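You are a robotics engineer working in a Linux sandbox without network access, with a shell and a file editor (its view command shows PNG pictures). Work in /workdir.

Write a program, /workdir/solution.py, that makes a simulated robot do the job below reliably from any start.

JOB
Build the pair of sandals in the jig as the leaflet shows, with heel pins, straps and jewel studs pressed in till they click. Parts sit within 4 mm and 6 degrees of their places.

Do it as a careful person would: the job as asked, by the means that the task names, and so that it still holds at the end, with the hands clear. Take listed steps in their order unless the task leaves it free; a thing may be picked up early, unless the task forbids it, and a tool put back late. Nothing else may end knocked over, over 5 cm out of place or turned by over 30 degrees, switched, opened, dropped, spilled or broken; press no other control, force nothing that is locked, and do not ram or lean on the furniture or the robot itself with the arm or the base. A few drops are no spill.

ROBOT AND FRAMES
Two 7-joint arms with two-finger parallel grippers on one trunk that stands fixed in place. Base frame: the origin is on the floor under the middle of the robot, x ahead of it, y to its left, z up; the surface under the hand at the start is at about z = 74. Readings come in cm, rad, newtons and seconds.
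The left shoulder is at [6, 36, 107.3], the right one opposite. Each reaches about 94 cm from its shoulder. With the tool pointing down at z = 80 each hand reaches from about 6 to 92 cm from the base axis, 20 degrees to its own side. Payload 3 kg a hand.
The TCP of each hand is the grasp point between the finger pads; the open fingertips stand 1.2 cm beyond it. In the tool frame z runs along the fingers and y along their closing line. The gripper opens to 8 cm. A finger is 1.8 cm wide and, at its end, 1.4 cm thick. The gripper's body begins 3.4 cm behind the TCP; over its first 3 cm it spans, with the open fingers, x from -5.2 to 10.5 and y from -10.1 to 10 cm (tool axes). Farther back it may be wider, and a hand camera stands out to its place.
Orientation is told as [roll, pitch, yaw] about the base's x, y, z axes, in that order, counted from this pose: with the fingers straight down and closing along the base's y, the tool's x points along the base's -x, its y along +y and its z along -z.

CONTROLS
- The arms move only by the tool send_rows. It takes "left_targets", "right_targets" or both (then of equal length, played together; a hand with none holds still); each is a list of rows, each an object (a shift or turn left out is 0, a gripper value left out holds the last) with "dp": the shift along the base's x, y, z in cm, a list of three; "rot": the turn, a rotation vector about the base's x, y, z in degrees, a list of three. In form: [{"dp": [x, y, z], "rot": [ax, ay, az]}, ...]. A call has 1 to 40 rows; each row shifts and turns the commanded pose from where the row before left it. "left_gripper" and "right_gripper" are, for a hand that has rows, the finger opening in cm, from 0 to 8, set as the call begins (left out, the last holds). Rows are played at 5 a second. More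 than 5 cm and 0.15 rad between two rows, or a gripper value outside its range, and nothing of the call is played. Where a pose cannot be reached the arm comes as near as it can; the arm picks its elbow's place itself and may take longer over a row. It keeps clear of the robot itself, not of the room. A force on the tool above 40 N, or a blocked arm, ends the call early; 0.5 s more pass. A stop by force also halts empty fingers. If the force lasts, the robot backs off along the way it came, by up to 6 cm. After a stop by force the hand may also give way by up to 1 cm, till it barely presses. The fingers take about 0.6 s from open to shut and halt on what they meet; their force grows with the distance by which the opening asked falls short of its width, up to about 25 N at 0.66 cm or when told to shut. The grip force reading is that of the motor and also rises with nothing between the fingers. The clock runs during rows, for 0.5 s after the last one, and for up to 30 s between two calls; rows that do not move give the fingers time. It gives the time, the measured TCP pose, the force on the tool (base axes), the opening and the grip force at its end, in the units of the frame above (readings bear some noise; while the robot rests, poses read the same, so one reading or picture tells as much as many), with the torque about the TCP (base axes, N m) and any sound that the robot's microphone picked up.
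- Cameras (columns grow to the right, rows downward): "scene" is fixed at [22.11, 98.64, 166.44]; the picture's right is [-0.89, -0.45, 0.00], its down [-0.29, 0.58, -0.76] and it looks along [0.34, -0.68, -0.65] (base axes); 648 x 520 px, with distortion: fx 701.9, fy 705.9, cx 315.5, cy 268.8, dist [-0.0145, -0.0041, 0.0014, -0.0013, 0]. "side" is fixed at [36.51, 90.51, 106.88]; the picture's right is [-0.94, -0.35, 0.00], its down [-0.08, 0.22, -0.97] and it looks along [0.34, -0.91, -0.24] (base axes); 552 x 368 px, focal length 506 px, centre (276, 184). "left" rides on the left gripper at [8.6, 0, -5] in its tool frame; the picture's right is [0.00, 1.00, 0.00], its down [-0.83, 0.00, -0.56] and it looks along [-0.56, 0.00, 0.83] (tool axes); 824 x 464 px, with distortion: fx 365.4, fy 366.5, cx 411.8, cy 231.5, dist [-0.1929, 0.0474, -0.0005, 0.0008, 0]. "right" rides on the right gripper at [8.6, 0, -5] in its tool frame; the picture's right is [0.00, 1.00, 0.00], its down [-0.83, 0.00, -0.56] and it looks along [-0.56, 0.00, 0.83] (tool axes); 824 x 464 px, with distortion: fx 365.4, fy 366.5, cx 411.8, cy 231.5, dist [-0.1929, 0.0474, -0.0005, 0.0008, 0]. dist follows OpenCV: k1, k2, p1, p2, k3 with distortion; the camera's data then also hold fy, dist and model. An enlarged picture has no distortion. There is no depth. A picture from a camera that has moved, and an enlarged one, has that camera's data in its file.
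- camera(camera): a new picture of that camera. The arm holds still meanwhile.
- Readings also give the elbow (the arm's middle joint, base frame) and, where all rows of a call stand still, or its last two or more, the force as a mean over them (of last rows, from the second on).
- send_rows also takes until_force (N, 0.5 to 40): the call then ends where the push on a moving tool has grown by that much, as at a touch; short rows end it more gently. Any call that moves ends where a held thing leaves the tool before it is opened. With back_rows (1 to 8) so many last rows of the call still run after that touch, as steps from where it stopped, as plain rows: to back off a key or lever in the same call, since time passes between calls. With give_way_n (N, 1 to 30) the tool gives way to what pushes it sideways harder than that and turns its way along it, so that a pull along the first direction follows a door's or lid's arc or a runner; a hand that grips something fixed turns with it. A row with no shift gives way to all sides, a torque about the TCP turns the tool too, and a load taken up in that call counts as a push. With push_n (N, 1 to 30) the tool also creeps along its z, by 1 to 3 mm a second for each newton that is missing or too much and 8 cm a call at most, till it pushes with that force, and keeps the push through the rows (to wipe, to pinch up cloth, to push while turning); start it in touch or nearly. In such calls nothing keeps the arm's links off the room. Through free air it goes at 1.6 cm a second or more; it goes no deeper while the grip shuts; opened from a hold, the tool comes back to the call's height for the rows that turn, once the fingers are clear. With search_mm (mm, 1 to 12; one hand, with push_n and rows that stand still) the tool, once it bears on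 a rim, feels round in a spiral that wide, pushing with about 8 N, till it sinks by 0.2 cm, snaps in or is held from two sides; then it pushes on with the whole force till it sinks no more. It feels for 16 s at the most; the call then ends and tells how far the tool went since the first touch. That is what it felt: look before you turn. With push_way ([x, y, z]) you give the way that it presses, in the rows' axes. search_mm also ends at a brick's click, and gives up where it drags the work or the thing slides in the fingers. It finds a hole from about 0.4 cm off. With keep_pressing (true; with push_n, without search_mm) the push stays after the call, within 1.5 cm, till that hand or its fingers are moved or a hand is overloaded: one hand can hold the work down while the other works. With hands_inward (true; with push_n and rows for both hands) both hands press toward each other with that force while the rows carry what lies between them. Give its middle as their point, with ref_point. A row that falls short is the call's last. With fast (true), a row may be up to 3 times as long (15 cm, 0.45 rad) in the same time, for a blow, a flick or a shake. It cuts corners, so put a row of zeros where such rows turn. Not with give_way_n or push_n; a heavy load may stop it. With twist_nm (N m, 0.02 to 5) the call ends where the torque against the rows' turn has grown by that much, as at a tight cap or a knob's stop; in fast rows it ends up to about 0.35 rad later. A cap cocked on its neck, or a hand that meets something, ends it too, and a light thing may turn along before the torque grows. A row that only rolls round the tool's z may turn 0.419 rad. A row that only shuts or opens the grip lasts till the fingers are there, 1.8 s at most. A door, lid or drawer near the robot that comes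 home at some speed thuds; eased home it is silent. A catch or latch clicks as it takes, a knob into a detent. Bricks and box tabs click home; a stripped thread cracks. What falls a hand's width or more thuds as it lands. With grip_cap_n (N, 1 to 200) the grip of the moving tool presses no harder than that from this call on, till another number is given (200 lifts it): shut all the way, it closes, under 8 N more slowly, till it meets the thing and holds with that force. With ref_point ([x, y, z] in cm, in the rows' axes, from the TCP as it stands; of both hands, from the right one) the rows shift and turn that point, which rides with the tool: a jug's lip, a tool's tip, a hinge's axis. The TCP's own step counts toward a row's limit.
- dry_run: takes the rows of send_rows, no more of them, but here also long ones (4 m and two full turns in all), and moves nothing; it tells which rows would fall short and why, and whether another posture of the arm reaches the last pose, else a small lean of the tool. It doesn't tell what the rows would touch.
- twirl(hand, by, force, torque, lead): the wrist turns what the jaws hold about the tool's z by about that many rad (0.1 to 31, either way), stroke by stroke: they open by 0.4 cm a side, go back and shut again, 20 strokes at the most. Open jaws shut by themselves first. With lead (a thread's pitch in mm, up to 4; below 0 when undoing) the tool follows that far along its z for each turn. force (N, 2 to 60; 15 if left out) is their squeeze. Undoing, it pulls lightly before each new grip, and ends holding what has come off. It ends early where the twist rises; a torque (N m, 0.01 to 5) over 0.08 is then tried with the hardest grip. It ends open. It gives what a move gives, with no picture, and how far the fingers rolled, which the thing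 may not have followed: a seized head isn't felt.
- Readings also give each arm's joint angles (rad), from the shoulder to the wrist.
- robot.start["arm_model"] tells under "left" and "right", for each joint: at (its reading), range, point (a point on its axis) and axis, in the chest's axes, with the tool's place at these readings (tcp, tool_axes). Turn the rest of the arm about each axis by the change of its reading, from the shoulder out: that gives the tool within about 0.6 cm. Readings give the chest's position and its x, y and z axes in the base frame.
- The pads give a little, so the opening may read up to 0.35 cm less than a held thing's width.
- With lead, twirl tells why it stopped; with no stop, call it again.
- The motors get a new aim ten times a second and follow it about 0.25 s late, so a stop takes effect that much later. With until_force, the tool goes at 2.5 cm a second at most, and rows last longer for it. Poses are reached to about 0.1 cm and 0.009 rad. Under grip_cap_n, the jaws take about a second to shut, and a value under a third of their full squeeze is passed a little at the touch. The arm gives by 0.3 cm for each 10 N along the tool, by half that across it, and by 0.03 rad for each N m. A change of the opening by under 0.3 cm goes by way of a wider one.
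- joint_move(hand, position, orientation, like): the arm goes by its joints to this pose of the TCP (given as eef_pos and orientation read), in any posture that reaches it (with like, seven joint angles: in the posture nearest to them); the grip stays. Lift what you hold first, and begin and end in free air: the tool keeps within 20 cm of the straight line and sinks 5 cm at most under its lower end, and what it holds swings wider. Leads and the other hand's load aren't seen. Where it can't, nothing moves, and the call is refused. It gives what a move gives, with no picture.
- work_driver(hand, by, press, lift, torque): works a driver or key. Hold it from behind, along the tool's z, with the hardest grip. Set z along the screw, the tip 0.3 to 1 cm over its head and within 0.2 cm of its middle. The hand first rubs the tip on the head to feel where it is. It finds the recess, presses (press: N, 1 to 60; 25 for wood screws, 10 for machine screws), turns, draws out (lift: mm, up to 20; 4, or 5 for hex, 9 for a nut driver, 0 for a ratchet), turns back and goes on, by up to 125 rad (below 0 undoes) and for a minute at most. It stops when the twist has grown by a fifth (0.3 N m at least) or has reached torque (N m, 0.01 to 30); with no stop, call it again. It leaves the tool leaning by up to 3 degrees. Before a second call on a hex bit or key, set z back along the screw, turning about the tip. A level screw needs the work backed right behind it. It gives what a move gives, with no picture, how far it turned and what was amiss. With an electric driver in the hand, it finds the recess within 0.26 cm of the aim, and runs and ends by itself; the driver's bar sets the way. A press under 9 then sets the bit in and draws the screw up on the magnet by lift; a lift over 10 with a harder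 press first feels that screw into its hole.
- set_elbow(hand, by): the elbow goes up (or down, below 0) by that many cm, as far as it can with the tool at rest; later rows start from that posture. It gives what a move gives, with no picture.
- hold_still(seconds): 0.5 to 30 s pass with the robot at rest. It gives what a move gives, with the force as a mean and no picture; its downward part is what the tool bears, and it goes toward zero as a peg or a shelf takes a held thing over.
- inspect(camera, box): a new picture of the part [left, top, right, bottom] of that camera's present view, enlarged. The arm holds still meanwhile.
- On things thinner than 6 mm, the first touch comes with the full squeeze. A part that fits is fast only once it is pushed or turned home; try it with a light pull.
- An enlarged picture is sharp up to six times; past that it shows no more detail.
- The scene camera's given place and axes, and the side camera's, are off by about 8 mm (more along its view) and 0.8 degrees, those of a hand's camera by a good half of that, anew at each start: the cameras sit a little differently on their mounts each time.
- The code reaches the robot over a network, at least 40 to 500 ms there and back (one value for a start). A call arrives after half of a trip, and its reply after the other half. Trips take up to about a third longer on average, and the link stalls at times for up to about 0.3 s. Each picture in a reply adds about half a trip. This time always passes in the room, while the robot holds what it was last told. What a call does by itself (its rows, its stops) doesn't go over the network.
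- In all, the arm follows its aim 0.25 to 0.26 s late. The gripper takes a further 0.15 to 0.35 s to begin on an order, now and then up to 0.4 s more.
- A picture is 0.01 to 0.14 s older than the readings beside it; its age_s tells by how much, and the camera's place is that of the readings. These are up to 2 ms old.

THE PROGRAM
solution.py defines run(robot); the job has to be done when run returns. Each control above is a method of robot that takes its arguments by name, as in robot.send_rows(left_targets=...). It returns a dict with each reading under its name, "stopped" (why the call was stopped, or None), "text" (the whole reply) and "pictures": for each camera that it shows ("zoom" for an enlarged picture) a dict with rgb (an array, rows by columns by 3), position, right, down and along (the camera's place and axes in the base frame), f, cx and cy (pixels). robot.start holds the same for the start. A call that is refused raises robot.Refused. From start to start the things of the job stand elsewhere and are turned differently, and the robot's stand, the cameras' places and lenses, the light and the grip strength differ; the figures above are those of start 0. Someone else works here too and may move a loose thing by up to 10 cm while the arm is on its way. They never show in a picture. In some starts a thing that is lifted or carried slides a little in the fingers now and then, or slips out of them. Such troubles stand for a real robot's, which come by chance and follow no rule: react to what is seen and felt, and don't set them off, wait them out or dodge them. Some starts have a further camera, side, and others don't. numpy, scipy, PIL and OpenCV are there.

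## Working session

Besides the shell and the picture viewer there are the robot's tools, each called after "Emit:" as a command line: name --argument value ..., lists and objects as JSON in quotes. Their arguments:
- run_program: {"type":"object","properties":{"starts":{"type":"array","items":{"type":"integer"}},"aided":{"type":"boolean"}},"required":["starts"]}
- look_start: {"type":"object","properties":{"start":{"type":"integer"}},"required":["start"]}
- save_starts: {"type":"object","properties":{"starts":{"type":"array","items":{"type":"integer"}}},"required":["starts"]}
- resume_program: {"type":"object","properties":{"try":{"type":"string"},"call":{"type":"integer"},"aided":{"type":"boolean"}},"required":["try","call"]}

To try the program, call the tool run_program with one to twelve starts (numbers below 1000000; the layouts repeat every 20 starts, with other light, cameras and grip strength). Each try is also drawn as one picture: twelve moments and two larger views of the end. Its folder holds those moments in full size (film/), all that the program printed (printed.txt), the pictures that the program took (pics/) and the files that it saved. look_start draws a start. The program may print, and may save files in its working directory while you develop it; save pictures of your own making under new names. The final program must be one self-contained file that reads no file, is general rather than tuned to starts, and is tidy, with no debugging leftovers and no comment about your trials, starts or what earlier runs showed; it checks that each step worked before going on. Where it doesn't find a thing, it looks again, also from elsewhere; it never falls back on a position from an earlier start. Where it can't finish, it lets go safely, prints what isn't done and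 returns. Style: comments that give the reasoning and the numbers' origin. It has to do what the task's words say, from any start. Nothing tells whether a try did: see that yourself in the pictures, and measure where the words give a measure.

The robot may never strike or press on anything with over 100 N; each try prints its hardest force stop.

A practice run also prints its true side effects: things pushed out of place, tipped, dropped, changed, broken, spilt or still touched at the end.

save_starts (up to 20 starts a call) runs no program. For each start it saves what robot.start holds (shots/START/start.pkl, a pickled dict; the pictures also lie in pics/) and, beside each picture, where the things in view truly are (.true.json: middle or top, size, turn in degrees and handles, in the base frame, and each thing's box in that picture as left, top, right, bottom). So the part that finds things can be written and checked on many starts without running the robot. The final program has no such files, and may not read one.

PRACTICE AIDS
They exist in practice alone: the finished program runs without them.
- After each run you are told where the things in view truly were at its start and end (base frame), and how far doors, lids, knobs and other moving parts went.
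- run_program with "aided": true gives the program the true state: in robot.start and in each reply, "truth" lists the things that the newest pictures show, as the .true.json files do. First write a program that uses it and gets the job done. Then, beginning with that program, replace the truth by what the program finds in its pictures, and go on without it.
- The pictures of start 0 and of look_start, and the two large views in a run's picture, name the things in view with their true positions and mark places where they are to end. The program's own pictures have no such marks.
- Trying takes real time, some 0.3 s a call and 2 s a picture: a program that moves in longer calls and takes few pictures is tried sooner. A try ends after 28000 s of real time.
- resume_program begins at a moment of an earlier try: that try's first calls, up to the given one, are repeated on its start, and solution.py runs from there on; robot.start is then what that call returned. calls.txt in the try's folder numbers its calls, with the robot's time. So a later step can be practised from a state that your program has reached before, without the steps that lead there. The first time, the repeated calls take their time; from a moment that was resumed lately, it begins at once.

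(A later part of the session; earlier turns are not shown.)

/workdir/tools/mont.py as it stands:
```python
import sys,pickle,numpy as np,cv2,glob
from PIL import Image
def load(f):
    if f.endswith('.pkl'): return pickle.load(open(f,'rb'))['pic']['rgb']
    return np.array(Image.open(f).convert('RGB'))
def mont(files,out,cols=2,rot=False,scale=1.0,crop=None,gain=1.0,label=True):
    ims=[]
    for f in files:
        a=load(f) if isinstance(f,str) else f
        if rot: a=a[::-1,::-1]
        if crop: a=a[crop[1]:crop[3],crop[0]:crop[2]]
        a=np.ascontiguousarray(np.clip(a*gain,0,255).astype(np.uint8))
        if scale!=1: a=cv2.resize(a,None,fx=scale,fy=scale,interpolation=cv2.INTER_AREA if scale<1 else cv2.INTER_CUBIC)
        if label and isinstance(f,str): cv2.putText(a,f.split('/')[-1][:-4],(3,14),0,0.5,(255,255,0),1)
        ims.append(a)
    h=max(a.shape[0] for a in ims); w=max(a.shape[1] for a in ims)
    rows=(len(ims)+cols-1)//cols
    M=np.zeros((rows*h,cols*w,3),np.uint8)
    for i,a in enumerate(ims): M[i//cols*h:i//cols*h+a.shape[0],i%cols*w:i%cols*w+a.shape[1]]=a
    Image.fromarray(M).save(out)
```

```bash
cd /workdir && cat src/g_cell.py src/h_work.py src/i_job.py
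```

```text
# ---------------------------------------------------------------- getting about and looking

# Where the left camera looks for an overview (x, y, heading, slant); the right one mirrors it. Every spot
# that a hand can reach is seen from the front and from a side, with about 13 pixels to a cm.
SURVEY = np.array([(-3, 14, 0, 15), (-3, 38, 0, 15), (15, 38, 0, 18), (12, 14, 0, 18), (24, 14, 0, 25), (33, 31, 0, 33),
                   (30, 27, -70, 30), (10, 4, -90, 30), (6, 32, -90, 24), (6, 36, 90, 24), (32, 33, 60, 30)])
AREA = np.array([(-20, -48), (47, 48)])


class Cell:
    """The two arms at the bench: how they get about, and how they find the parts."""

    def __init__(self, robot):
        pictures = robot.start["pictures"]
        base, _ = find_bench([View(pictures[name]) for name in ("left", "right", "scene")], 74)
        self.link, self.bench = Link(robot), Bench()
        self.arms = [Arm(self.link, hand, base) for hand in HANDS]
        self.surveys = 0
        self.lost = []      # spots near which a part has gone missing

    def other(self, arm):
        return self.arms[arm is self.arms[0]]

    def resting(self, *without):
        return self.bench.others(*without, *(arm.load.part for arm in self.arms if arm.load))

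    def loose(self):
        return [part for part in self.resting() if not part.fitted]

    def ground(self, *without):
        return self.bench.bare.bearing(self.resting(*without))

    def go(self, arm, goal, opening=None):
        """Takes a hand to a pose; the other one makes room first if it is idle and in the way."""
        other, ground = self.other(arm), self.ground()
        crossing = SIDE[arm.hand] * (goal[1, 3] - other.tool()[1, 3]) < 0
        path = arm.route(goal, ground, other.tool())
        if (crossing or not path) and not other.load:
            self.park(other)
            path = arm.route(goal, ground, other.tool())
        if not path:
            raise Trouble(f"there is no clear way for the {arm.hand} hand")
        arm.move(path, opening=opening)

    def park(self, arm):
        """Out to the side, before the shoulder and well above the table."""
        goal = pose(apply(inverse(arm.base), (44, 44 * SIDE[arm.hand], 98)), TOOL_DOWN)
        if arm.misses(goal) > 1:
            arm.move(arm.route(goal, self.ground()) or [shifted(arm.tool(), 10 * Z), goal])

    def rise(self, arm, back=0.0):
        """Takes an empty hand back along its fingers, then up till they can open or shut freely."""
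        away, ground = arm.tool() @ pose(-back * Z), self.ground()
        room = min(headroom(ground, away[None], opening, 0.3)[0] for opening in (0, 3, 6, 8))
        arm.move([away, shifted(away, Z * np.clip(1.5 - room, 1.5 * bool(back), 12))], 1.2)

    def survey(self):
        """Both hands take pictures of the whole bench at once; each survey does so from other stops."""
        views, ground = [], self.ground()
        for arm in self.arms * (self.surveys > 0):
            self.park(arm)
        for x, y, heading, slant in SURVEY + np.array([(0, 0, 0, 0), (-4, 4, 25, 5), (3, 2, -25, -4)])[self.surveys % 3]:
            rows = {}
            for arm in self.arms:
                goal = viewpoint(np.array([x, y * SIDE[arm.hand], 0]), 28.5, heading * SIDE[arm.hand], slant)
                path = np.isfinite(arm.solve(goal[None])[1][0]) and arm.route(goal, ground)
                if path:
                    rows[arm.hand] = arm.rows(divided(arm.tool(), path, 4.5, 8))
            if rows:
                self.link.play(rows, rest=2, **{hand + "_gripper": 8 for hand in rows})
                views += [arm.look() for arm in self.arms if arm.hand in rows]
        self.surveys += 1
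        return views

    def calibrate(self, views):
        """Ties each arm's readings and camera to the bench; each arm has its own small errors."""
        for arm in self.arms:
            own = [view for view in views if view.hand == arm.hand]
            arm.base, arm.mount, score = calibrate(own, arm.base, arm.mount, (1.6, 1.2, 0.8, 0.5, 0.3, 0.2, 0.12))
            if score < 0.5:
                raise Trouble("the jig and the racks aren't where they seemed to be")
            arm.cast = np.median([view.off_colour() for view in own], axis=0)
            for view in own:
                view.pose, view.cast = inverse(arm.base) @ view.pose, arm.cast
        self.bench.find_leaflet(views)

    def take_vantage(self, arm, points, blockers, eyes, distances, slants):
        """Takes a camera to where it sees most of some points, and from another side than these eyes do."""
        target, other, ground = (points.min(axis=0) + points.max(axis=0)) / 2, self.other(arm), self.ground()
        points = points[::max(1, len(points) // 60)]
        spots = np.array(list(itertools.product(distances, range(-160, 181, 20), slants)))
        tools = np.array([viewpoint(target, *spot) for spot in spots])
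        joints, strain = arm.solve(tools)
        free = (headroom(ground, tools, 8, 1.5) > 1.5) & (strain < 1.5) & ((hands_gap(tools, other.tool()) > 2.5) | (not other.load))
        if free.any():
            cost = 0.2 * strain + 0.06 * np.abs(joints - arm.read("joint angles")).max(axis=1) + 0.3 * spots[:, 0] / distances[0]
            tools, cost, blockers = tools[free], cost[free], np.concatenate(blockers)
            seen = np.array([arm.would_see(tool, points, blockers) for tool in tools])
            sights = target - (tools @ CAMERA)[:, :3, 3]
            fresh = np.min([np.full(len(tools), 60.0)] + [angle(sights, target - eye) for eye in eyes], axis=0)
            for tool in tools[np.argsort(cost - seen / max(seen.max(), 0.01) * np.sin(np.radians(fresh)))[:6]]:
                if arm.route(tool, ground, other.tool() if other.load else None):
                    return self.go(arm, tool, 8)
        raise Trouble(f"the {arm.hand} camera can't get a view")

    def look_round(self, points, count, margin, without=(), views=()):
        """Adds enlarged pictures of some points from so many new sides."""
        middle, views = points.mean(axis=0), list(views)
        arm = min(self.arms, key=lambda a: np.linalg.norm(a.tool()[:2, 3] - middle[:2]) - 2 * SIDE[a.hand] * apply(a.base, middle)[1])
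        distance = max(17, 1.7 * np.linalg.norm(points - middle, axis=1).max())
        for _ in range(count):
            self.take_vantage(arm, points + 0.1 * Z, self.bench.blockers(self.resting(*without), middle),
                              [view.pose[:3, 3] for view in views], (distance, distance + 8), (15, 30, 45))
            views.append(arm.look(points, margin))
        return views

    def examine(self, part):
        """Reads a part anew from close by. If it isn't there, it counts as missing."""
        views = self.look_round(part.points(), 2, 2.5, [part])
        reading = self.bench.read_again(part, views, thorough=True)
        if reading.score < CLEAR:
            views = self.look_round(part.points(), 1, 3.5, [part], views)
            reading = self.bench.read_again(part, views, thorough=True)
        if reading.score > SEEN:
            part.adopt(reading)
            part.examined = True
            return
        self.bench.parts.remove(part)
        self.bench.phantoms.append(part)
        if not self.search_close(views, part.centre()):
            self.lost.append(part.centre())

    def search_close(self, views, spot):
        """Searches close pictures for the missing parts, and tells whether they showed any."""
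        count = len(self.bench.parts)
        reach = 5 + max(SHAPES[name].radius for name in self.bench.missing())
        self.bench.search(views, spot[:2] - reach, spot[:2] + reach)
        for part in self.bench.parts[count:]:
            part.examined = True
        return len(self.bench.parts) > count

    def take_stock(self, views, low, high):
        """Strikes out the loose parts that these pictures don't bear out, then finds the missing ones.

        Whatever is unclear gets a look from close by.
        """
        for part in self.loose():
            if (low < part.centre()[:2]).all() and (part.centre()[:2] < high).all():
                reading = self.bench.judge(part.name, part.at, views, self.resting(part), self.ground(part))
                if len(reading.views) > 1 and (reading.score < 0.4 or apart(part.shape, part.at, reading.at) > 0.8):
                    self.bench.parts.remove(part)
        doubts, visited = self.bench.search(views, low, high), []
        for part in self.loose():
            if part.score < CLEAR and not part.examined:
                self.examine(part)
        for doubt in doubts:
            fresh = all(np.linalg.norm(doubt.centre() - spot) > 4 for spot in visited)
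            if doubt.name in self.bench.missing() and fresh and len(visited) < 4 and doubt.score > 0.15:
                visited.append(doubt.centre())
                self.search_close(self.look_round(doubt.points(), 3, 3.5), doubt.centre())

    def find_lost(self):
        """Someone may have moved a part by up to 10 cm, and one that falls rolls about as far."""
        while self.lost:
            spot = self.lost.pop()
            if self.bench.missing():
                around = np.r_[ring(circle(*spot[:2], 12, 12), 0), ring(circle(*spot[:2], 6, 6), 0)]
                around[:, 2] = np.minimum(self.bench.bare.at(around, 0), 6) + 0.5
                reach = 13 + max(SHAPES[name].radius for name in self.bench.missing())
                self.take_stock(self.look_round(around, 4, 3), spot[:2] - reach, spot[:2] + reach)


# ---------------------------------------------------------------- handling a part

JIG_SHAPE = Shape(JIG + STEEL, step=0.15)
TOUCH = 5       # N; well over the force reading's noise of about 1 N, and too little to do harm
HOVER = 1.6     # cm between a part and its support while the two are measured


class Worker(Cell):
    """Picks parts up, passes them on, lays them aside, seats them and presses them home."""

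    def pick(self, part, hold):
        arm = hold.arm
        self.go(arm, shifted(hold.tool @ pose(-RUN_IN * Z), 3 * Z), hold.opening)
        tool = self.confirm(part, arm) @ hold.tool
        self.close_on(part, hold, tool)
        arm.load = Load(part, inverse(arm.tool()) @ part.at, hold.number, hold.width)
        if arm.follow([shifted(arm.tool(), 2.2 * Z)], 0.5, until_force=15) and arm.tool()[2, 3] < tool[2, 3] + 1.5:
            self.let_go(arm, hold.opening)
            raise Trouble(f"the {part.name} is caught on something")
        if self.measure_load(arm, [arm.look(apply(arm.tool() @ arm.load.at, part.shape.hull))]) < 0.35:
            arm.follow([tool], 0.4, until_force=TOUCH)
            self.let_go(arm, hold.opening)
            raise Trouble(f"the {part.name} isn't in the hand as it should be")

    def confirm(self, part, arm):
        """Checks from just above it that a part still lies as it did; returns the small shift in its reading."""
        view = arm.look(apply(part.at, part.shape.hull))
        blockers = self.bench.blockers(self.resting(part), part.centre())
        _, score, visible = fit(part.shape, part.at, [view], NARROWING[2:], slack(0.08, 1.5), blockers)
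        reading = self.bench.read_again(part, part.views[:3] + [view])
        new = twin(part.shape, reading.at, part.at)
        if (score < 0.45 and visible > 0.2) or apart(part.shape, part.at, new) > 0.4:
            part.score, part.examined = 0, False
            raise Trouble(f"the {part.name} doesn't lie as it did")
        change, part.at = new @ inverse(part.at), new
        return change

    def close_on(self, part, hold, tool):
        """Brings the open fingers round a part and shuts them. They may touch what it lies on."""
        arm = hold.arm
        arm.move([tool @ pose(-RUN_IN * Z)], 1.5)
        if arm.follow([tool], 0.45, until_force=TOUCH):
            short = apply(inverse(arm.tool()), tool[:3, 3])[2]
            if short > 0.4:
                self.rise(arm, RUN_IN - short)
                raise Trouble(f"the fingers met something on their way to the {part.name}")
            tool = tool @ pose(-(max(short, 0) + 0.04) * Z)
        arm.settle(tool)
        arm.follow([], opening=0, rest=3)
        if not hold.width - 0.45 < arm.read("opening") < hold.width + 0.3:
            arm.follow([], opening=max(hold.opening, arm.read("opening") + 0.5), rest=3)
            self.rise(arm, RUN_IN)
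            raise Trouble(f"the fingers didn't close on the {part.name} as they should")

    def let_go(self, arm, opening):
        """Opens the fingers and takes them away; the part stays where the hand had it."""
        part = arm.load.part
        part.at, part.score, part.examined, arm.load = arm.tool() @ arm.load.at, 0, False, None
        arm.follow([], opening=max(opening, arm.read("opening") + 0.5), rest=3)
        self.rise(arm, RUN_IN)

    def measure_load(self, arm, views):
        """Finds how a part really sits in the hand, and tells how much of its outline bears that out.

        If it isn't as expected it has slid along the pads or turned about the closing line.
        """
        part, tool = arm.load.part, arm.tool()
        blockers = self.bench.blockers(self.resting(), tool[:3, 3]) + [a.triangles() for a in self.arms]
        slips = [pose()] + [pose(rotation=turn(Y, degrees)) for degrees in (7, -7, 15, -15, 30, -30)]
        slips += [pose(shift) for shift in (0.8 * Z, 0.8 * X, -0.8 * X, -0.8 * Z)]
        best = None
        for slip in slips:
            found = fit(part.shape, tool @ slip @ arm.load.at, views, NARROWING[1:], slack((0.4, 0.15, 0.4), (4, 10, 4), tool[:3, :3]),
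                        blockers, tool[:3, 3])
            if best is None or found[1] > best[1] + 0.05:
                best = found
            if best[1] > SEEN:
                break
        if best[1] > 0.35:
            part.at = twin(part.shape, best[0], tool @ arm.load.at)
            arm.load = arm.load._replace(at=inverse(tool) @ part.at)
        return best[1]

    def lay_down(self, hold):
        """Lowers the held part till it touches the table, and lets go."""
        arm, part = hold.arm, hold.arm.load.part
        down = shifted(hold.tool, -Z * apply(hold.tool @ arm.load.at, part.shape.hull)[:, 2].min())
        down = shifted(down, Z * max(-headroom(self.ground(), down[None], hold.opening)[0], 0))
        self.go(arm, shifted(down, 2 * Z))
        arm.follow([down], 0.3, until_force=3)
        self.let_go(arm, hold.opening)
        level = settled(part.name, part.at, self.ground(part))
        part.at, part.laid = part.at if level is None else level, part.laid + 1

    def pass_on(self, plan):
        """One hand holds the part out, and the other takes it."""
        giver, taker, part = plan.pick.arm, plan.put.arm, plan.pick.arm.load.part
        out, take = plan.meeting @ plan.pick.grip, plan.meeting @ plan.put.grip
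        self.park(taker)
        self.go(giver, out)
        self.approach(taker, take @ pose(-6 * Z), plan.put.opening)
        hull = apply(giver.tool() @ giver.load.at, part.shape.hull)
        if self.measure_load(giver, [arm.look(hull) for arm in self.arms]) < 0.4:
            taker.move([take @ pose(-14 * Z)])
            raise Trouble(f"the {part.name} isn't in the hand as it should be")
        self.close_on(part, plan.put, twin(part.shape, part.at, plan.meeting) @ plan.put.grip)
        taker.load, giver.load = Load(part, inverse(taker.tool()) @ part.at, plan.put.number, plan.put.width), None
        giver.follow([], opening=plan.pick.width + 2 * GAP, rest=3)
        giver.move([giver.tool() @ pose(-3 * Z)], 1)
        giver.move([giver.tool() @ pose(-9 * Z)])
        self.park(giver)
        if self.measure_load(taker, [taker.look(apply(part.at, part.shape.hull))]) < 0.35:
            raise Trouble(f"the {part.name} isn't in the hand as it should be")

    def approach(self, arm, goal, opening):
        """Goes to a pose close to the other hand, the last stretch along the fingers."""
        path = arm.route(goal @ pose(-9 * Z), self.ground(), self.other(arm).tool())
        if not path:
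            raise Trouble(f"there is no clear way for the {arm.hand} hand")
        arm.move(path + [goal], opening=opening)

    def aim(self, seat, hold, height):
        """The tool's pose that has the held part so high over its seat."""
        load = hold.arm.load
        return shifted(twin(load.part.shape, seat.pose(), hold.tool @ load.at), height * Z) @ inverse(load.at)

    def measure_both(self, seat, arm):
        """Measures a part and its support in the same two pictures, so that the cameras' errors cancel."""
        part, support = arm.load.part, seat.support.part if seat.support else None
        part.at = arm.tool() @ arm.load.at
        focus = np.r_[apply(part.at, part.shape.hull), self.surroundings(seat)]
        views = [a.look(focus, 0.7) for a in self.arms]
        if self.measure_load(arm, views) < 0.4:
            raise Trouble(f"the {part.name} isn't in the hand as it should be")
        blockers = self.bench.blockers(self.resting(support), seat.nominal[:3, 3]) + [a.triangles() for a in self.arms]
        blockers.append(part.triangles())
        if support:
            at, score, _ = fit(support.shape, support.at, views, NARROWING[2:], slack(0.12, (0.3, 0.3, 1.5)), blockers,
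                               seat.nominal[:3, 3])
            if score < 0.35:
                raise Trouble(f"the {seat.support} doesn't lie as it did")
            support.at = at
        else:
            seat.jig = fit(JIG_SHAPE, pose(), views, NARROWING[3:], slack(0.06, 0.05), blockers[1:], seat.nominal[:3, 3])[0]
        return views

    def surroundings(self, seat):
        """The support's edges within 5 cm of a seat."""
        edges = apply(seat.support.part.at, seat.support.part.shape.edge) if seat.support else JIG_SHAPE.edge
        return edges[np.linalg.norm(edges - seat.nominal[:3, 3], axis=1) < 5]

    def insert(self, seat, hold):
        """Lines the held part up over its seat and lowers it in; the other hand's camera watches from the side."""
        arm, part, step = hold.arm, hold.arm.load.part, seat.step
        self.go(arm, self.aim(seat, hold, step.entry + HOVER))
        part.at = arm.tool() @ arm.load.at
        wanted = np.r_[apply(part.at, part.shape.edge[::1 + len(part.shape.edge) // 300]), self.surroundings(seat)[::2] + 0.05 * Z]
        blockers = self.bench.blockers(self.resting(), part.centre()) + [arm.triangles()]
        self.take_vantage(self.other(arm), wanted, blockers, [(arm.tool() @ CAMERA)[:3, 3]], (32, 40), (45, 57, 68))
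        for _ in range(4):
            self.measure_both(seat, arm)
            above = self.aim(seat, hold, step.entry + HOVER)
            if arm.misses(above) > 0.5:
                arm.move([above], 1)
                continue
            ground, width = self.ground(), arm.load.width
            room = min(headroom(ground, self.aim(seat, hold, 0)[None], opening)[0] for opening in (width, hold.opening))
            lift = max(step.lifts[0], -room - 0.04)
            if lift > step.lifts[-1] + 0.12:
                raise Trouble(f"the fingers would be in the way of the {part.name}")
            ready = self.aim(seat, hold, step.entry + 0.3)
            arm.move([ready], 0.8)
            arm.settle(ready)
            arm.follow([self.aim(seat, hold, lift - 0.04)], max(0.12, step.entry / 12), until_force=TOUCH)
            height = (arm.tool() @ arm.load.at)[2, 3] - seat.nominal[2, 3]
            if height < max(lift + 0.15, step.entry - step.guide):
                return self.let_go(arm, hold.opening)
            arm.move([self.aim(seat, hold, step.entry + HOVER)], 0.6)
        raise Trouble(f"the {part.name} won't go in")

    def inspect_seat(self, seat, part):
        """Where a part is after it was let go, as both cameras see it: how far beside its seat, and how far above."""
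        views = [arm.look(apply(part.at, part.shape.hull), 1.5) for arm in self.arms]
        blockers = self.bench.blockers(self.resting(part), part.centre()) + [arm.triangles() for arm in self.arms]
        place = twin(part.shape, seat.pose(), part.at)
        at, score, _ = max((fit(part.shape, start, views, NARROWING[1:], slack(0.3, 3), blockers)
                            for start in (place, blend(place, part.at, 0.5), part.at)), key=lambda found: found[1])
        if score < 0.45:
            raise Trouble(f"the {part.name} isn't in its place")
        part.at, part.views = twin(part.shape, at, place), views
        moved = apply(part.at, part.shape.hull) - apply(place, part.shape.hull)
        if part.shape.symmetry == ROUND:
            moved = apply(part.at, part.shape.hull) - apply(twin(part.shape, place, part.at), part.shape.hull)
        return np.linalg.norm(moved[:, :2], axis=1).max(), moved[:, 2].max()

    def press(self, arm, part, force):
        """Presses on a part's top with the shut fingers, and tells whether it clicked."""
        top = apply(part.at, (0, 0, SHAPES[part.name].skin[np.hypot(*part.shape.skin[:, :2].T) < 1.2, 2].max()))
        tools = np.array([pose(top + FINGERTIP * Z, turn(Z, heading) @ TOOL_DOWN) for heading in range(-165, 181, 15)])
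        joints, strain = arm.solve(tools)
        cost = strain + 0.3 * np.abs(joints - arm.read("joint angles")).max(axis=1)
        cost += 10 * (headroom(self.ground(part), pose(-0.5 * Z) @ tools, 0, 0.3) < 0) + 10 * (hands_gap(tools, self.other(arm).tool()) < 1)
        tool = tools[cost.argmin()]
        arm.move([shifted(tool, Z * max(arm.tool()[2, 3] - tool[2, 3], 2)), shifted(tool, 0.6 * Z)], 2, opening=0, rest=3)
        self.link.heard = ""
        arm.follow([shifted(tool, -Z * (0.3 + (part.at[2, 3] - self.home_height)))], 0.3, until_force=TOUCH)
        arm.follow([], rest=12, push_n=force)
        arm.move([shifted(arm.tool(), 4 * Z)], 1.5)
        arm.follow([], opening=8)
        return "click" in self.link.heard


# ---------------------------------------------------------------- the order of the work

def on_jig(part):
    """Whether a part lies on the jig, or so near that it would be in the way of the fingers."""
    x, y, _ = part.points().T
    return ((x > -5) & (x < 22) & (np.abs(y) < 11)).any()


class Job(Worker):
    """Fills the seats in the leaflet's order, and makes good what goes wrong on the way."""

    def __init__(self, robot):
        super().__init__(robot)
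        self.seats = []
        for step, side in itertools.product(STEPS, HANDS):
            self.seats.append(Seat(step, side, self.seats))

    def begin(self):
        views = self.survey()
        self.calibrate(views)
        self.take_stock(views, *AREA)

    def work(self):
        """Makes one move after another; after a setback it first finds out how things stand."""
        setbacks = 0
        while setbacks < 20:
            try:
                self.put_right()
                seat = next((seat for seat in self.seats if not seat.part), None)
                if seat is None:
                    return
                self.advance(seat)
            except (Trouble, self.link.robot.Refused) as trouble:
                print("Setback:", trouble)
                setbacks += 1
                if isinstance(trouble, Dropped):
                    self.bench.parts.remove(trouble.arm.load.part)
                    self.lost.append(trouble.arm.tool()[:3, 3])
                    trouble.arm.load = None

    def put_right(self):
        """Frees the hands, and looks at whatever may no longer be where it was."""
        for arm in self.arms:
            if arm.load:
                holds = table_holds(arm.load.part, self.ground(), arm, np.array([arm.load.number]))
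                self.lay_down(min(holds.values(), key=lambda hold: hold.cost))
        for part in self.loose():
            if part.score < CLEAR and not part.examined:
                self.examine(part)
        self.find_lost()

    def advance(self, seat):
        """One move toward filling a seat."""
        parts = [part for part in self.loose() if part.name == seat.name]
        if not parts:
            self.bench.phantoms.clear()
            self.take_stock(self.survey(), *AREA)
            if seat.name not in [part.name for part in self.loose()]:
                raise Trouble(f"no {seat.name} is to be seen")
            return
        part = max(parts, key=lambda p: 100 * on_jig(p) + SIDE[seat.side] * p.centre()[1])
        in_the_way = [other for other in self.loose() if other is not part and on_jig(other)]
        if in_the_way:
            self.move_part(max(in_the_way, key=lambda p: p.points()[:, 2].max()))
        else:
            self.move_part(part, seat)

    def move_part(self, part, seat=None, waiting=()):
        """Takes a part to its seat, or aside if there is none; or first takes away a part that is in its way."""
        if not part.examined and part.name in ("shank", "stud"):     # the overview shows too little of them
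            return self.examine(part)
        neighbours = sorted((p for p in self.loose() if p is not part and p not in waiting),
                            key=lambda p: cKDTree(p.points()).query(part.points()[::5])[0].min())[:4]
        for other in neighbours:
            points = part.points()
            if (BARE_TABLE.bearing([other]).at(points, 0) > points[:, 2] + 0.5).mean() > 0.02:
                return self.move_part(other, None, (*waiting, part))
        for plan, goal in self.plans(part, seat)[:5]:
            if self.within_reach(plan):
                return self.carry_out(part, plan, goal)
        for without in [[other] for other in neighbours] + [neighbours]:
            if without and self.plans(part, seat, without):
                return self.move_part(without[0], None, (*waiting, part))
        raise Trouble(f"the hands can't get at the {part.name}")

    def plans(self, part, seat, without=()):
        """The ways to move a part, best first, each with the seat at which it ends, if it does."""
        grips, ground = grips_of(part.name), self.ground(part, *without)
        picks = grips.holds(part.at, ground, self.arms)
        for key, hold in picks.items():
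            repeats = sum(np.abs(hold.grip - grip).max() < 0.5 for grip in part.failures)
            picks[key] = hold._replace(cost=hold.cost + 0.7 * repeats)
        plans = []
        if seat:
            puts = grips.holds(seat.pose(), ground, self.arms, seat.step.lifts, upright=3)
            plans = [(plan.cost, plan, seat) for plan in grips.plans(picks, puts)]
            if not puts:
                return []
        if min([plan[0] for plan in plans], default=np.inf) > 4:
            for arm in self.arms:
                among = np.array([hold.number for hold in grips.cheapest(picks, arm, 50)], int)
                aside = table_holds(part, self.ground(*without), arm, among) if len(among) else {}
                plans += [(plan.cost + 3 + 3 * part.laid, plan, None) for plan in grips.plans(picks, aside)]
                if seat and len(among):
                    plans += [(plan.cost + 2.5, plan, seat) for plan in grips.handovers(picks, puts, arm, self.other(arm), ground)]
        kept = []
        for _, plan, goal in sorted(plans, key=lambda plan: plan[0]):
            if all(plan.pick.arm is not k.pick.arm or np.linalg.norm(turn_between(plan.pick.tool, k.pick.tool)) > 0.2 for k, _ in kept):
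                kept.append((plan, goal))
        return kept[:8]

    def within_reach(self, plan):
        """Asks the robot whether the arm can follow the whole way; its own choice of posture decides that."""
        arm, ground = plan.pick.arm, self.ground()
        end = plan.put.tool if plan.meeting is None else plan.meeting @ plan.pick.grip
        there, onward = arm.route(plan.pick.tool, ground), arm.route(end, ground, start=plan.pick.tool)
        return bool(there and onward) and arm.can_follow(there + onward)

    def carry_out(self, part, plan, seat):
        part.failures.append(plan.pick.grip)
        try:
            self.pick(part, plan.pick)
        except Trouble:
            part.score, part.examined = 0, False
            raise
        if plan.meeting is not None:
            self.pass_on(plan)
        if seat:
            self.insert(seat, plan.put)
            self.finish(seat, part, plan.put.arm)
        else:
            self.lay_down(plan.put)
        part.failures.pop()

    def finish(self, seat, part, arm):
        """Checks a part that has been put in, and presses it home if it is one that clicks."""
        beside, above = self.inspect_seat(seat, part)
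        self.home_height = seat.nominal[2, 3]
        if beside > 0.35:
            raise Trouble(f"the {part.name} lies beside its place")
        if seat.name in SNAPS:
            clicked = self.press(arm, part, 28)
            beside, above = self.inspect_seat(seat, part)
        elif above > 0.15:
            self.press(arm, part, 8)
            beside, above = self.inspect_seat(seat, part)
        if beside > 0.35 or above > 0.2:
            raise Trouble(f"the {part.name} isn't down in its place")
        seat.part, part.fitted = part, True
        print("Done:", seat)


def run(robot):
    job = Job(robot)
    job.begin()
    job.work()
    for arm in job.arms:
        job.park(arm)
```

```bash
cd /workdir && cat tools/x_dev.py tools/dev.py tools/ov.py; cat /tmp/det_a.txt /tmp/det_b.txt | cut -c1-200 | head -60
```

```text
# ======================= development wrapper (never in the final file)
import os as _os, json as _json, pickle as _pk, time as _time, traceback as _tb
try:
    import threadpoolctl as _tp; _tp.threadpool_limits(1)
except Exception: pass
cv2.setNumThreads(1)
np.set_printoptions(precision=2, suppress=True, linewidth=200)
_CFG = {}
class _D: calls = 0; t = 0; f = None; nview = 0; t0 = _time.time(); job = None
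def _log(*a):
    _D.f.write('%4d %4.0f %4.0f ' % (_D.calls, _D.t, _time.time() - _D.t0) + ' '.join(str(x) for x in a) + '\n'); _D.f.flush()
def _eul(M): return np.r_[M[:3, 3], Rotation.from_matrix(M[:3, :3]).as_euler('xyz', degrees=True)].round(2)
def _six(M): return np.r_[M[:3, 3], np.degrees(Rotation.from_matrix(M[:3, :3]).as_rotvec())].round(2)
class _Robot:
    def __init__(s, r): s._r = r; s.start = r.start; s.Refused = r.Refused
    def __getattr__(s, n):
        f = getattr(s._r, n)
        def g(**k):
            _D.calls += 1
            try: r = f(**k)
            except s._r.Refused as e: _log('   REFUSED', n, e); raise
            _D.t = r.get('time_s', _D.t)
            extra = {a: b for a, b in r.items() if a not in s._known and not a.startswith(('left', 'right')) and n != 'dry_run'}
            if n == 'send_rows':
                h = 'left' if 'left_targets' in k else 'right'
                if r['stopped'] or extra or any(x in k for x in ('until_force', 'push_n')) or _CFG.get('verbose'):
                    _log('      rows', h, len(k[h + '_targets']), {a: b for a, b in k.items() if 'targets' not in a}, 'stop:', r['stopped'], 'F', r[h + '_wrist_force'], 'op', r[h + '_opening'], extra)
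            if n == 'dry_run' and 'every row' not in r['text']: _log('      dry', r['text'])
            if r.get('truth'): s.truth = r['truth']
            return r
        return g
    _known = {'stopped', 'text', 'time_s', 'chest position', 'chest axes', 'truth', 'pictures'}
def _vid(v):
    if not hasattr(v, 'file'):
        _D.nview += 1; v.file = _os.path.abspath('v%03d.pkl' % _D.nview)
    if not _os.path.exists(v.file):
        d = dict(v.__dict__, levels={}, coats={}, votes=None); d['rgb'] = cv2.imencode('.png', v.rgb, [cv2.IMWRITE_PNG_COMPRESSION, 1])[1]; d['valid'] = np.packbits(v.valid)
        _pk.dump(d, open(v.file, 'wb'))
    return v.file
def _vload(f, cache={}):
    if f not in cache:
        v = View.__new__(View); v.__dict__.update(_pk.load(open(f, 'rb'))); v.rgb = cv2.imdecode(v.rgb, 1)
        v.valid = np.unpackbits(v.valid)[:v.rgb.size // 3].reshape(v.rgb.shape[:2]); cache[f] = v
    return cache[f]
def _pd(p): return dict({k: v for k, v in p.__dict__.items() if k != 'shape'}, views=[_vid(v) for v in p.views])
def _pl(d):
    p = Part(d['name'], d['at']); p.__dict__.update(d); p.views = [_vload(f) for f in d['views']]; return p
def _save(j):
    ix = j.bench.parts.index
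    d = dict(calls=_D.calls, start=j.link.robot.start, readings={k: v for k, v in j.link.readings.items() if k != 'pictures'}, leaf=j.bench.clutter[-1], parts=[_pd(p) for p in j.bench.parts],
             phantoms=[_pd(p) for p in j.bench.phantoms], job={k: v for k, v in j.__dict__.items() if k not in ('link', 'bench', 'arms', 'seats')},
             arms=[dict(base=a.base, mount=a.mount, cast=a.cast, offsets=a.offsets, pictured=a.pictured, load=a.load and (ix(a.load.part),) + tuple(a.load[1:])) for a in j.arms],
             seats=[dict({k: v for k, v in s.__dict__.items() if k not in ('step', 'support', 'nominal')}, part=s.part and ix(s.part)) for s in j.seats])
    st = _os.path.abspath('start.pkl')
    if not _os.path.exists(st): _pk.dump(d['start'], open(st, 'wb'))
    d['start'] = st; _pk.dump(d, open('ck%04d.pkl' % _D.calls, 'wb'))
def _load(robot, f):
    d = _pk.load(open(f, 'rb')); robot.start = _pk.load(open(d['start'], 'rb'))
    global find_bench
    keep, find_bench = find_bench, lambda *a: (pose(), 1)
    j = Job(robot); find_bench = keep
    j.link.readings = d['readings']; j.bench.put_up(d['leaf']); j.__dict__.update(d['job'])
    j.bench.parts = [_pl(p) for p in d['parts']]; j.bench.phantoms = [_pl(p) for p in d['phantoms']]
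    for a, x in zip(j.arms, d['arms']):
        a.__dict__.update(x); a.load = x['load'] and Load(j.bench.parts[x['load'][0]], *x['load'][1:])
    for s, x in zip(j.seats, d['seats']):
        s.__dict__.update(x); s.part = None if x['part'] is None else j.bench.parts[x['part']]
    _D.calls = d['calls']; return j
def _hd(h): return '%s w%.1f/%.1f th%d lean%d yaw%d c%.1f' % (h.arm.hand[0], h.width, h.opening, angle(h.grip[:3, 2], -Z), angle(h.tool[:3, 2], -Z), _eul(h.tool @ pose(rotation=TOOL_DOWN))[5], h.cost)
def _wrap(cls, name, before=None, after=None):
    f = getattr(cls, name)
    def g(self, *a, **k):
        c = before(self, *a, **k) if before else None
        r = f(self, *a, **k)
        if after: after(self, r, c, *a, **k)
        return r
    setattr(cls, name, g)
class _Stop(Exception): pass
def _ck(j):
    _save(j)
    if sum(s.part is not None for s in j.seats) >= _CFG.get('seats', 99) or _D.setbacks >= _CFG.get('setbacks', 99) or _time.time() - _D.t0 > _CFG.get('seconds', 1e9): raise _Stop
def _items(name, items):
    _pk.dump(items, open('o%04d_%s.pkl' % (_D.calls, name), 'wb'))
def _install():
    _D.setbacks = 0
    global print
    _p = print
    def print(*a):
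        _log('##', *a); _D.setbacks += a[0].startswith('Setback')
        if not a[0].startswith('Done'): _p(_D.calls, *a)
    _wrap(Job, 'put_right', _ck)
    _wrap(Arm, 'look', None, lambda s, r, c, *a, **k: (setattr(_D, 'last', (getattr(_D, 'last', []) + [r])[-4:]), s.mount[0, 3] and _vid(r)))
    _wrap(Cell, 'calibrate', None, lambda s, r, c, v: _log('calibrated', [_vid(x)[-8:-4] for x in v][::21], [(_six(a.base), _six(a.mount)) for a in s.arms], 'leaf', s.bench.clutter[-1][0, :, 1].mean().round(1)))
    _wrap(Bench, 'search', lambda s, *a: len(s.parts), lambda s, r, c, v, lo, hi: _log('search', lo, hi, [_vid(x)[-8:-4] for x in v][-4:], ''.join('\n          + %s %s %.2f' % (p.name, _eul(p.at), p.score) for p in s.parts[c:]), 'missing', s.missing(), [(p.name, p.centre().round(), round(p.score, 2)) for p in r[:4]]))
    def ex(s, r, c, p):
        _log('examined', c, '->', p.name, _eul(p.at), '%.2f' % p.score, p in s.bench.parts, [_vid(v)[-8:-4] for v in _D.last[-3:]]); _items('examine', ([_vid(v) for v in p.views], [(p.name, p.at)]))
    _wrap(Cell, 'examine', lambda s, p: '%s %s %.2f' % (p.name, _eul(p.at), p.score), ex)
    _wrap(Job, 'carry_out', lambda s, p, pl, seat: _log('PLAN', p.name, _eul(p.at), '->', seat, '%.1f' % pl.cost, _hd(pl.pick), '|', _hd(pl.put), '' if pl.meeting is None else 'HANDOVER %s' % _eul(pl.meeting)))
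    def cf(s, r, c, p, arm):
        _log('   confirm', (_six(p.at @ inverse(c))[3:]), (p.at - c)[:3, 3]); _items('confirm', ([_vid(_D.last[-1])], [(p.name, p.at)]))
    _wrap(Worker, 'confirm', lambda s, p, arm: p.at.copy(), cf)
    _wrap(Worker, 'close_on', None, lambda s, r, c, p, h, t: _log('   closed', h.arm.read('opening'), 'of %.2f' % h.width, 'grip', h.arm.read('gripper_force'), 'off', _six(inverse(t) @ h.arm.tool())))
    def ml(s, r, c, arm, views):
        _log('   load %.2f' % r, (arm.load.at - c)[:3, 3], _six(arm.load.at @ inverse(c))[3:], [_vid(v)[-8:-4] for v in views]); _items('load', ([_vid(v) for v in views], [(arm.load.part.name, arm.tool() @ arm.load.at)]))
    _wrap(Worker, 'measure_load', lambda s, arm, v: arm.load.at.copy(), ml)
    def mb(s, r, c, seat, arm):
        sp = seat.support and seat.support.part
        _log('   support', _eul(sp.at) if sp else _six(seat.jig), 'part', _eul(arm.load.part.at)); _items('both', ([_vid(v) for v in r], [(arm.load.part.name, arm.load.part.at)] + ([(sp.name, sp.at)] if sp else [('jig', seat.jig)])))
    _wrap(Worker, 'measure_both', None, mb)
    _wrap(Worker, 'let_go', lambda s, arm, o: _log('   let go at', _eul(arm.tool() @ arm.load.at)))
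    def ins(s, r, c, seat, p):
        _log('   seat', np.round(r, 2), _eul(p.at), 'wanted', _eul(seat.pose())); _items('seat', ([_vid(v) for v in p.views], [(p.name, p.at)]))
    _wrap(Worker, 'inspect_seat', None, ins)
    _wrap(Worker, 'press', None, lambda s, r, c, *a: _log('   pressed', r))
    if _CFG.get('verbose'):
        _wrap(Arm, 'follow', None, lambda s, r, c, path, *a, **k: path and _log('         arrival', _six(inverse(path[-1]) @ s.tool())))
    global fit
    _fit = fit
    if _CFG.get('fits'):
        def fit(shape, *a, **k):
            r = _fit(shape, *a, **k)
            who = __import__('sys')._getframe(1).f_code.co_name
            if who not in ('judge', 'find_leaflet'): _log('         fit', who, '%.2f %.2f' % r[1:])
            return r
_real_run = run
def run(robot):
    _CFG.update(_json.load(open('/workdir/devcfg.json'))); _D.f = open('log.txt', 'w'); _install(); robot = _Robot(robot)
    try:
        if _CFG.get('resume'):
            j = _load(robot, _CFG['resume'])
            if _CFG.get('code'): exec(open(_CFG['code']).read(), dict(globals(), j=j, robot=robot)); return
            j.work()
            for arm in j.arms: j.park(arm)
        else: _real_run(robot)
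    except _Stop: _log('stopped by config')
    except Exception: _log(_tb.format_exc()); print('CRASH', _tb.format_exc()[-600:])
    _log('end, cpu %.0f' % _time.process_time(), 'rss', __import__('resource').getrusage(0).ru_maxrss // 1000)
import sys,pickle,glob,os,json,time
sys.path.insert(0,'/workdir/tools')
for _f in sorted(glob.glob('/workdir/src/*.py')): exec(compile(open(_f).read(),_f,'exec'))
from mont import mont
np.set_printoptions(precision=3,suppress=True,linewidth=200)
def mnt(x): return pose(x[:3],Rotation.from_rotvec(x[3:]).as_matrix())
def six(M): return np.r_[M[:3,3],np.degrees(Rotation.from_matrix(M[:3,:3]).as_rotvec())]
def eul(M): return np.r_[M[:3,3],Rotation.from_matrix(M[:3,:3]).as_euler('xyz',degrees=True)].round(2)
def ld(f): return pickle.load(open(f,'rb'))
def draw(v,items,up=1,rot=True,crop=None,gain=1.2,blockers=()):
    im=np.clip(cv2.resize(v.rgb,None,fx=up,fy=up,interpolation=cv2.INTER_CUBIC)*float(gain),0,255).astype(np.uint8); P=[]
    cols=[(255,0,255),(0,255,255),(255,255,0),(255,60,60)]
    for k,(shape,at) in enumerate(items):
        e=Edges(v,shape,at,blockers,most=5000); p=(v.project(apply(at,shape.edge[e.index]))+0.5)*up-0.5; P.append(p)
        for q in p: cv2.circle(im,(int(round(q[0]*16)),int(round(q[1]*16))),10,cols[k%4],-1,cv2.LINE_AA,4)
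    if crop:
        p=(v.project(apply(items[0][1],items[0][0].hull))+.5)*up-.5
        c=(p.min(0)+p.max(0))/2; w,h=crop; s=max(((p.max(0)-p.min(0))*1.4/[w,h]))
        M=np.array([[1/s,0,w/2-c[0]/s],[0,1/s,h/2-c[1]/s]]); im=cv2.warpAffine(im,M,(w,h),flags=cv2.INTER_AREA)
    return np.ascontiguousarray(im[::-1,::-1]) if rot else im
def survey_dir(s): return '/workdir/runs/%s_start%d/'%('007' if s<10 else '008',s)
_cal=ld('/workdir/view/cal.pkl') if os.path.exists('/workdir/view/cal.pkl') else {}
def survey(s):
    V=[]
    for h in HANDS:
        b,m=_cal[s,h]
        for i in range(6):
            v=View(ld(survey_dir(s)+'%s%d.pkl'%(h[0].upper(),i))['pic'],h,m); v.name='%s%d'%(h[0].upper(),i)
            v.screens=v.local(apply(v.told@inverse(CAMERA),mesh(finger_solids(8)))); v.pose=inverse(b)@v.pose; V.append(v)
    return V
def ortho(v,xr,yr,z=0,res=.08,step=5):
    x=np.arange(xr[1],xr[0],-res); y=np.arange(yr[1],yr[0],-res); XX,YY=np.meshgrid(x,y,indexing='ij')
    P=np.stack([XX,YY,0*XX+z],-1); uv=v.project(P).astype(np.float32)
    a=np.clip(cv2.remap(v.rgb,uv[...,0],uv[...,1],cv2.INTER_LINEAR)*1.2*v.shows(P)[...,None],0,255).astype(np.uint8); g=a.copy()
    for t in np.arange(np.ceil(xr[0]/step)*step,xr[1],step):
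        c=int((xr[1]-t)/res); cv2.line(g,(0,c),(len(y),c),(255,0,255),1); cv2.putText(a,'%g'%t,(2,c),0,.4,(255,255,0),1)
    for t in np.arange(np.ceil(yr[0]/step)*step,yr[1],step):
        c=int((yr[1]-t)/res); cv2.line(g,(c,0),(c,len(x)),(255,0,255),1); cv2.putText(a,'%g'%t,(c+2,12),0,.4,(255,255,0),1)
    return cv2.addWeighted(a,.7,g,.3,0)
TN={'heel tip':'heel tip','pegged heel':'heel','left slotted sole':'left sole','right slotted sole':'right sole','bent shank':'shank','left footbed':'left footbed','right footbed':'right footbed','padded heel pin':'pin','tall silver strap':'tall strap','low glitter strap':'low strap','jewel stud':'stud'}
Y0=[2,-3,7,12,-3,7,7,2,12,7,-3,7,7,2,-3,-3,12,7,7,7]
def truth(s):
    seen={}
    for f in sorted(glob.glob(f'/workdir/shots/{s}/pics/*.true.json')+glob.glob(f'/workdir/shots/{s+20}/pics/*.true.json')):
        for t in json.load(open(f))['things']: seen[t['name'],tuple(np.round(t['centre'][:2]))]=(TN[t['name']],np.array(t['centre'])-[52.6,Y0[s%20],74],t['yaw'],t['tilt'])
    return list(seen.values())
old_survey=survey
def mkview(d):
    v=View.__new__(View); v.votes=None; v.cast=np.zeros(3); v.__dict__.update(d); return v
def survey(s):
    f=sorted(glob.glob('/workdir/runs/*_start%d/survey.pkl'%s))
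    V=[mkview(x) for x in ld(f[-1])['views']] if f else old_survey(s)
    for h in HANDS:
        own=[v for v in V if v.hand==h]
        for v in own: v.cast=np.zeros(3)
        c=np.median([v.off_colour() for v in own],0)
        for v in own: v.cast=c
    return V
def world(s):
    d=ld('/workdir/view/world%d.pkl'%s); B=Bench(); B.put_up(d['leaf']); B.parts=[Part(*p) for p in d['parts']]; return B
# usage: ov.py RUN pattern... : draws the saved overlays
from dev import *
exec(open('/workdir/tools/x_dev.py').read().split('_real_run')[0])
d=glob.glob('/workdir/runs/%s*'%sys.argv[1])[0]; ims=[]
for pat in sys.argv[2:]:
    if pat[0]=='v': ims.append(draw(_vload(d+'/'+pat+'.pkl'),[])); continue
    for f in sorted(glob.glob(d+'/o*%s*.pkl'%pat)):
        vs,items=ld(f)
        for v in vs[:int(os.environ.get('NV',2))]:
            v=_vload(v); it=[(JIG_SHAPE if n=='jig' else SHAPES[n],at) for n,at in items]
            im=draw(v,it,blockers=[apply(a,s.triangles) for s,a in it]+[mesh(JIG+WOOD)]); cv2.putText(im,os.path.basename(f)[:-4]+' '+v.file[-8:-4],(5,22),0,.8,(255,255,0),2); ims.append(im)
mont(ims,'/workdir/view/a.png',int(os.environ.get('NC',2)))
print(len(ims))
0 71s leaf -0.0 | stud 0.62 d0.1 t0/0
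1 65s leaf 2.2
2 77s leaf 0.0 | stud 0.65 d72.0 t11/148 || MISS shank x1 (0.45 d1.0 [27. 40.]) (0.44 d1.0 [27. 40.]) (0.30 d5.3 [31. 37.])
3 78s leaf 0.0 | pin 0.67 d0.1 t80/82 | heel tip 0.63 d0.2 t11/0 | stud 0.61 d0.4 t36/0
4 122s leaf 1.8 | stud 0.66 d79.4 t9/0 | stud 0.63 d0.1 t9/0
5 81s leaf 0.0 || MISS stud x1 (0.59 d55.5 [  5. -20.]) (0.51 d55.7 [  5. -21.]) (0.48 d55.3 [  5. -20.])
6 84s leaf 0.0 | stud 0.60 d0.2 t0/0
7 69s leaf -0.0 | stud 0.64 d0.1 t13/0 || MISS stud x1 (0.59 d39.1 [11.  2.]) (0.47 d39.1 [11.  2.]) (0.44 d39.0 [11.  2.])
8 71s leaf -0.0 | stud 0.66 d0.2 t13/0
9 71s leaf -0.0 | pin 0.66 d0.1 t71/71
10 62s leaf 0.0 | stud 0.72 d0.1 t10/0
11 69s leaf 0.0 | stud 0.64 d0.1 t0/0 || MISS shank x1 (0.56 d7.1 [ 24. -24.]) (0.36 d0.1 [ 31. -25.]) (0.33 d2.0 [ 29. -25.])
12 63s leaf -0.0 || MISS stud x1 (0.56 d0.2 [ 3. 20.]) (0.55 d0.3 [ 3. 20.]) (0.51 d0.2 [ 3. 20.]) || MISS shank x1 (0.35 d0.4 [ 9. 39.]) (0.32 d0.5 [ 9. 39.]) (0.29 d16.7 [ 4. 23.])
13 65s leaf -0.0 | stud 0.64 d83.5 t8/0
14 98s leaf -3.3 | shank 0.66 d0.4 t90/82 || MISS stud x1 (0.56 d81.4 [ 26. -33.]) (0.45 d81.4 [ 26. -33.]) (0.19 d21.7 [ 2. 23.])
15 104s leaf -1.9 | stud 0.62 d37.0 t11/0 || MISS stud x1 (0.57 d0.2 [17.  5.]) (0.52 d0.3 [17.  5.]) (0.50 d0.3 [17.  5.])
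16 74s leaf -0.0 | stud 0.79 d0.1 t10/0 | stud 0.60 d64.8 t16/0
17 64s leaf -0.7 | stud 0.64 d70.9 t8/0
18 64s leaf 0.0 | stud 0.69 d0.1 t10/0
19 77s leaf 0.0 || MISS stud x1 (0.59 d0.1 [24. 23.]) (0.52 d0.2 [24. 23.]) (0.00 d56.5 [ 21. -33.])
```

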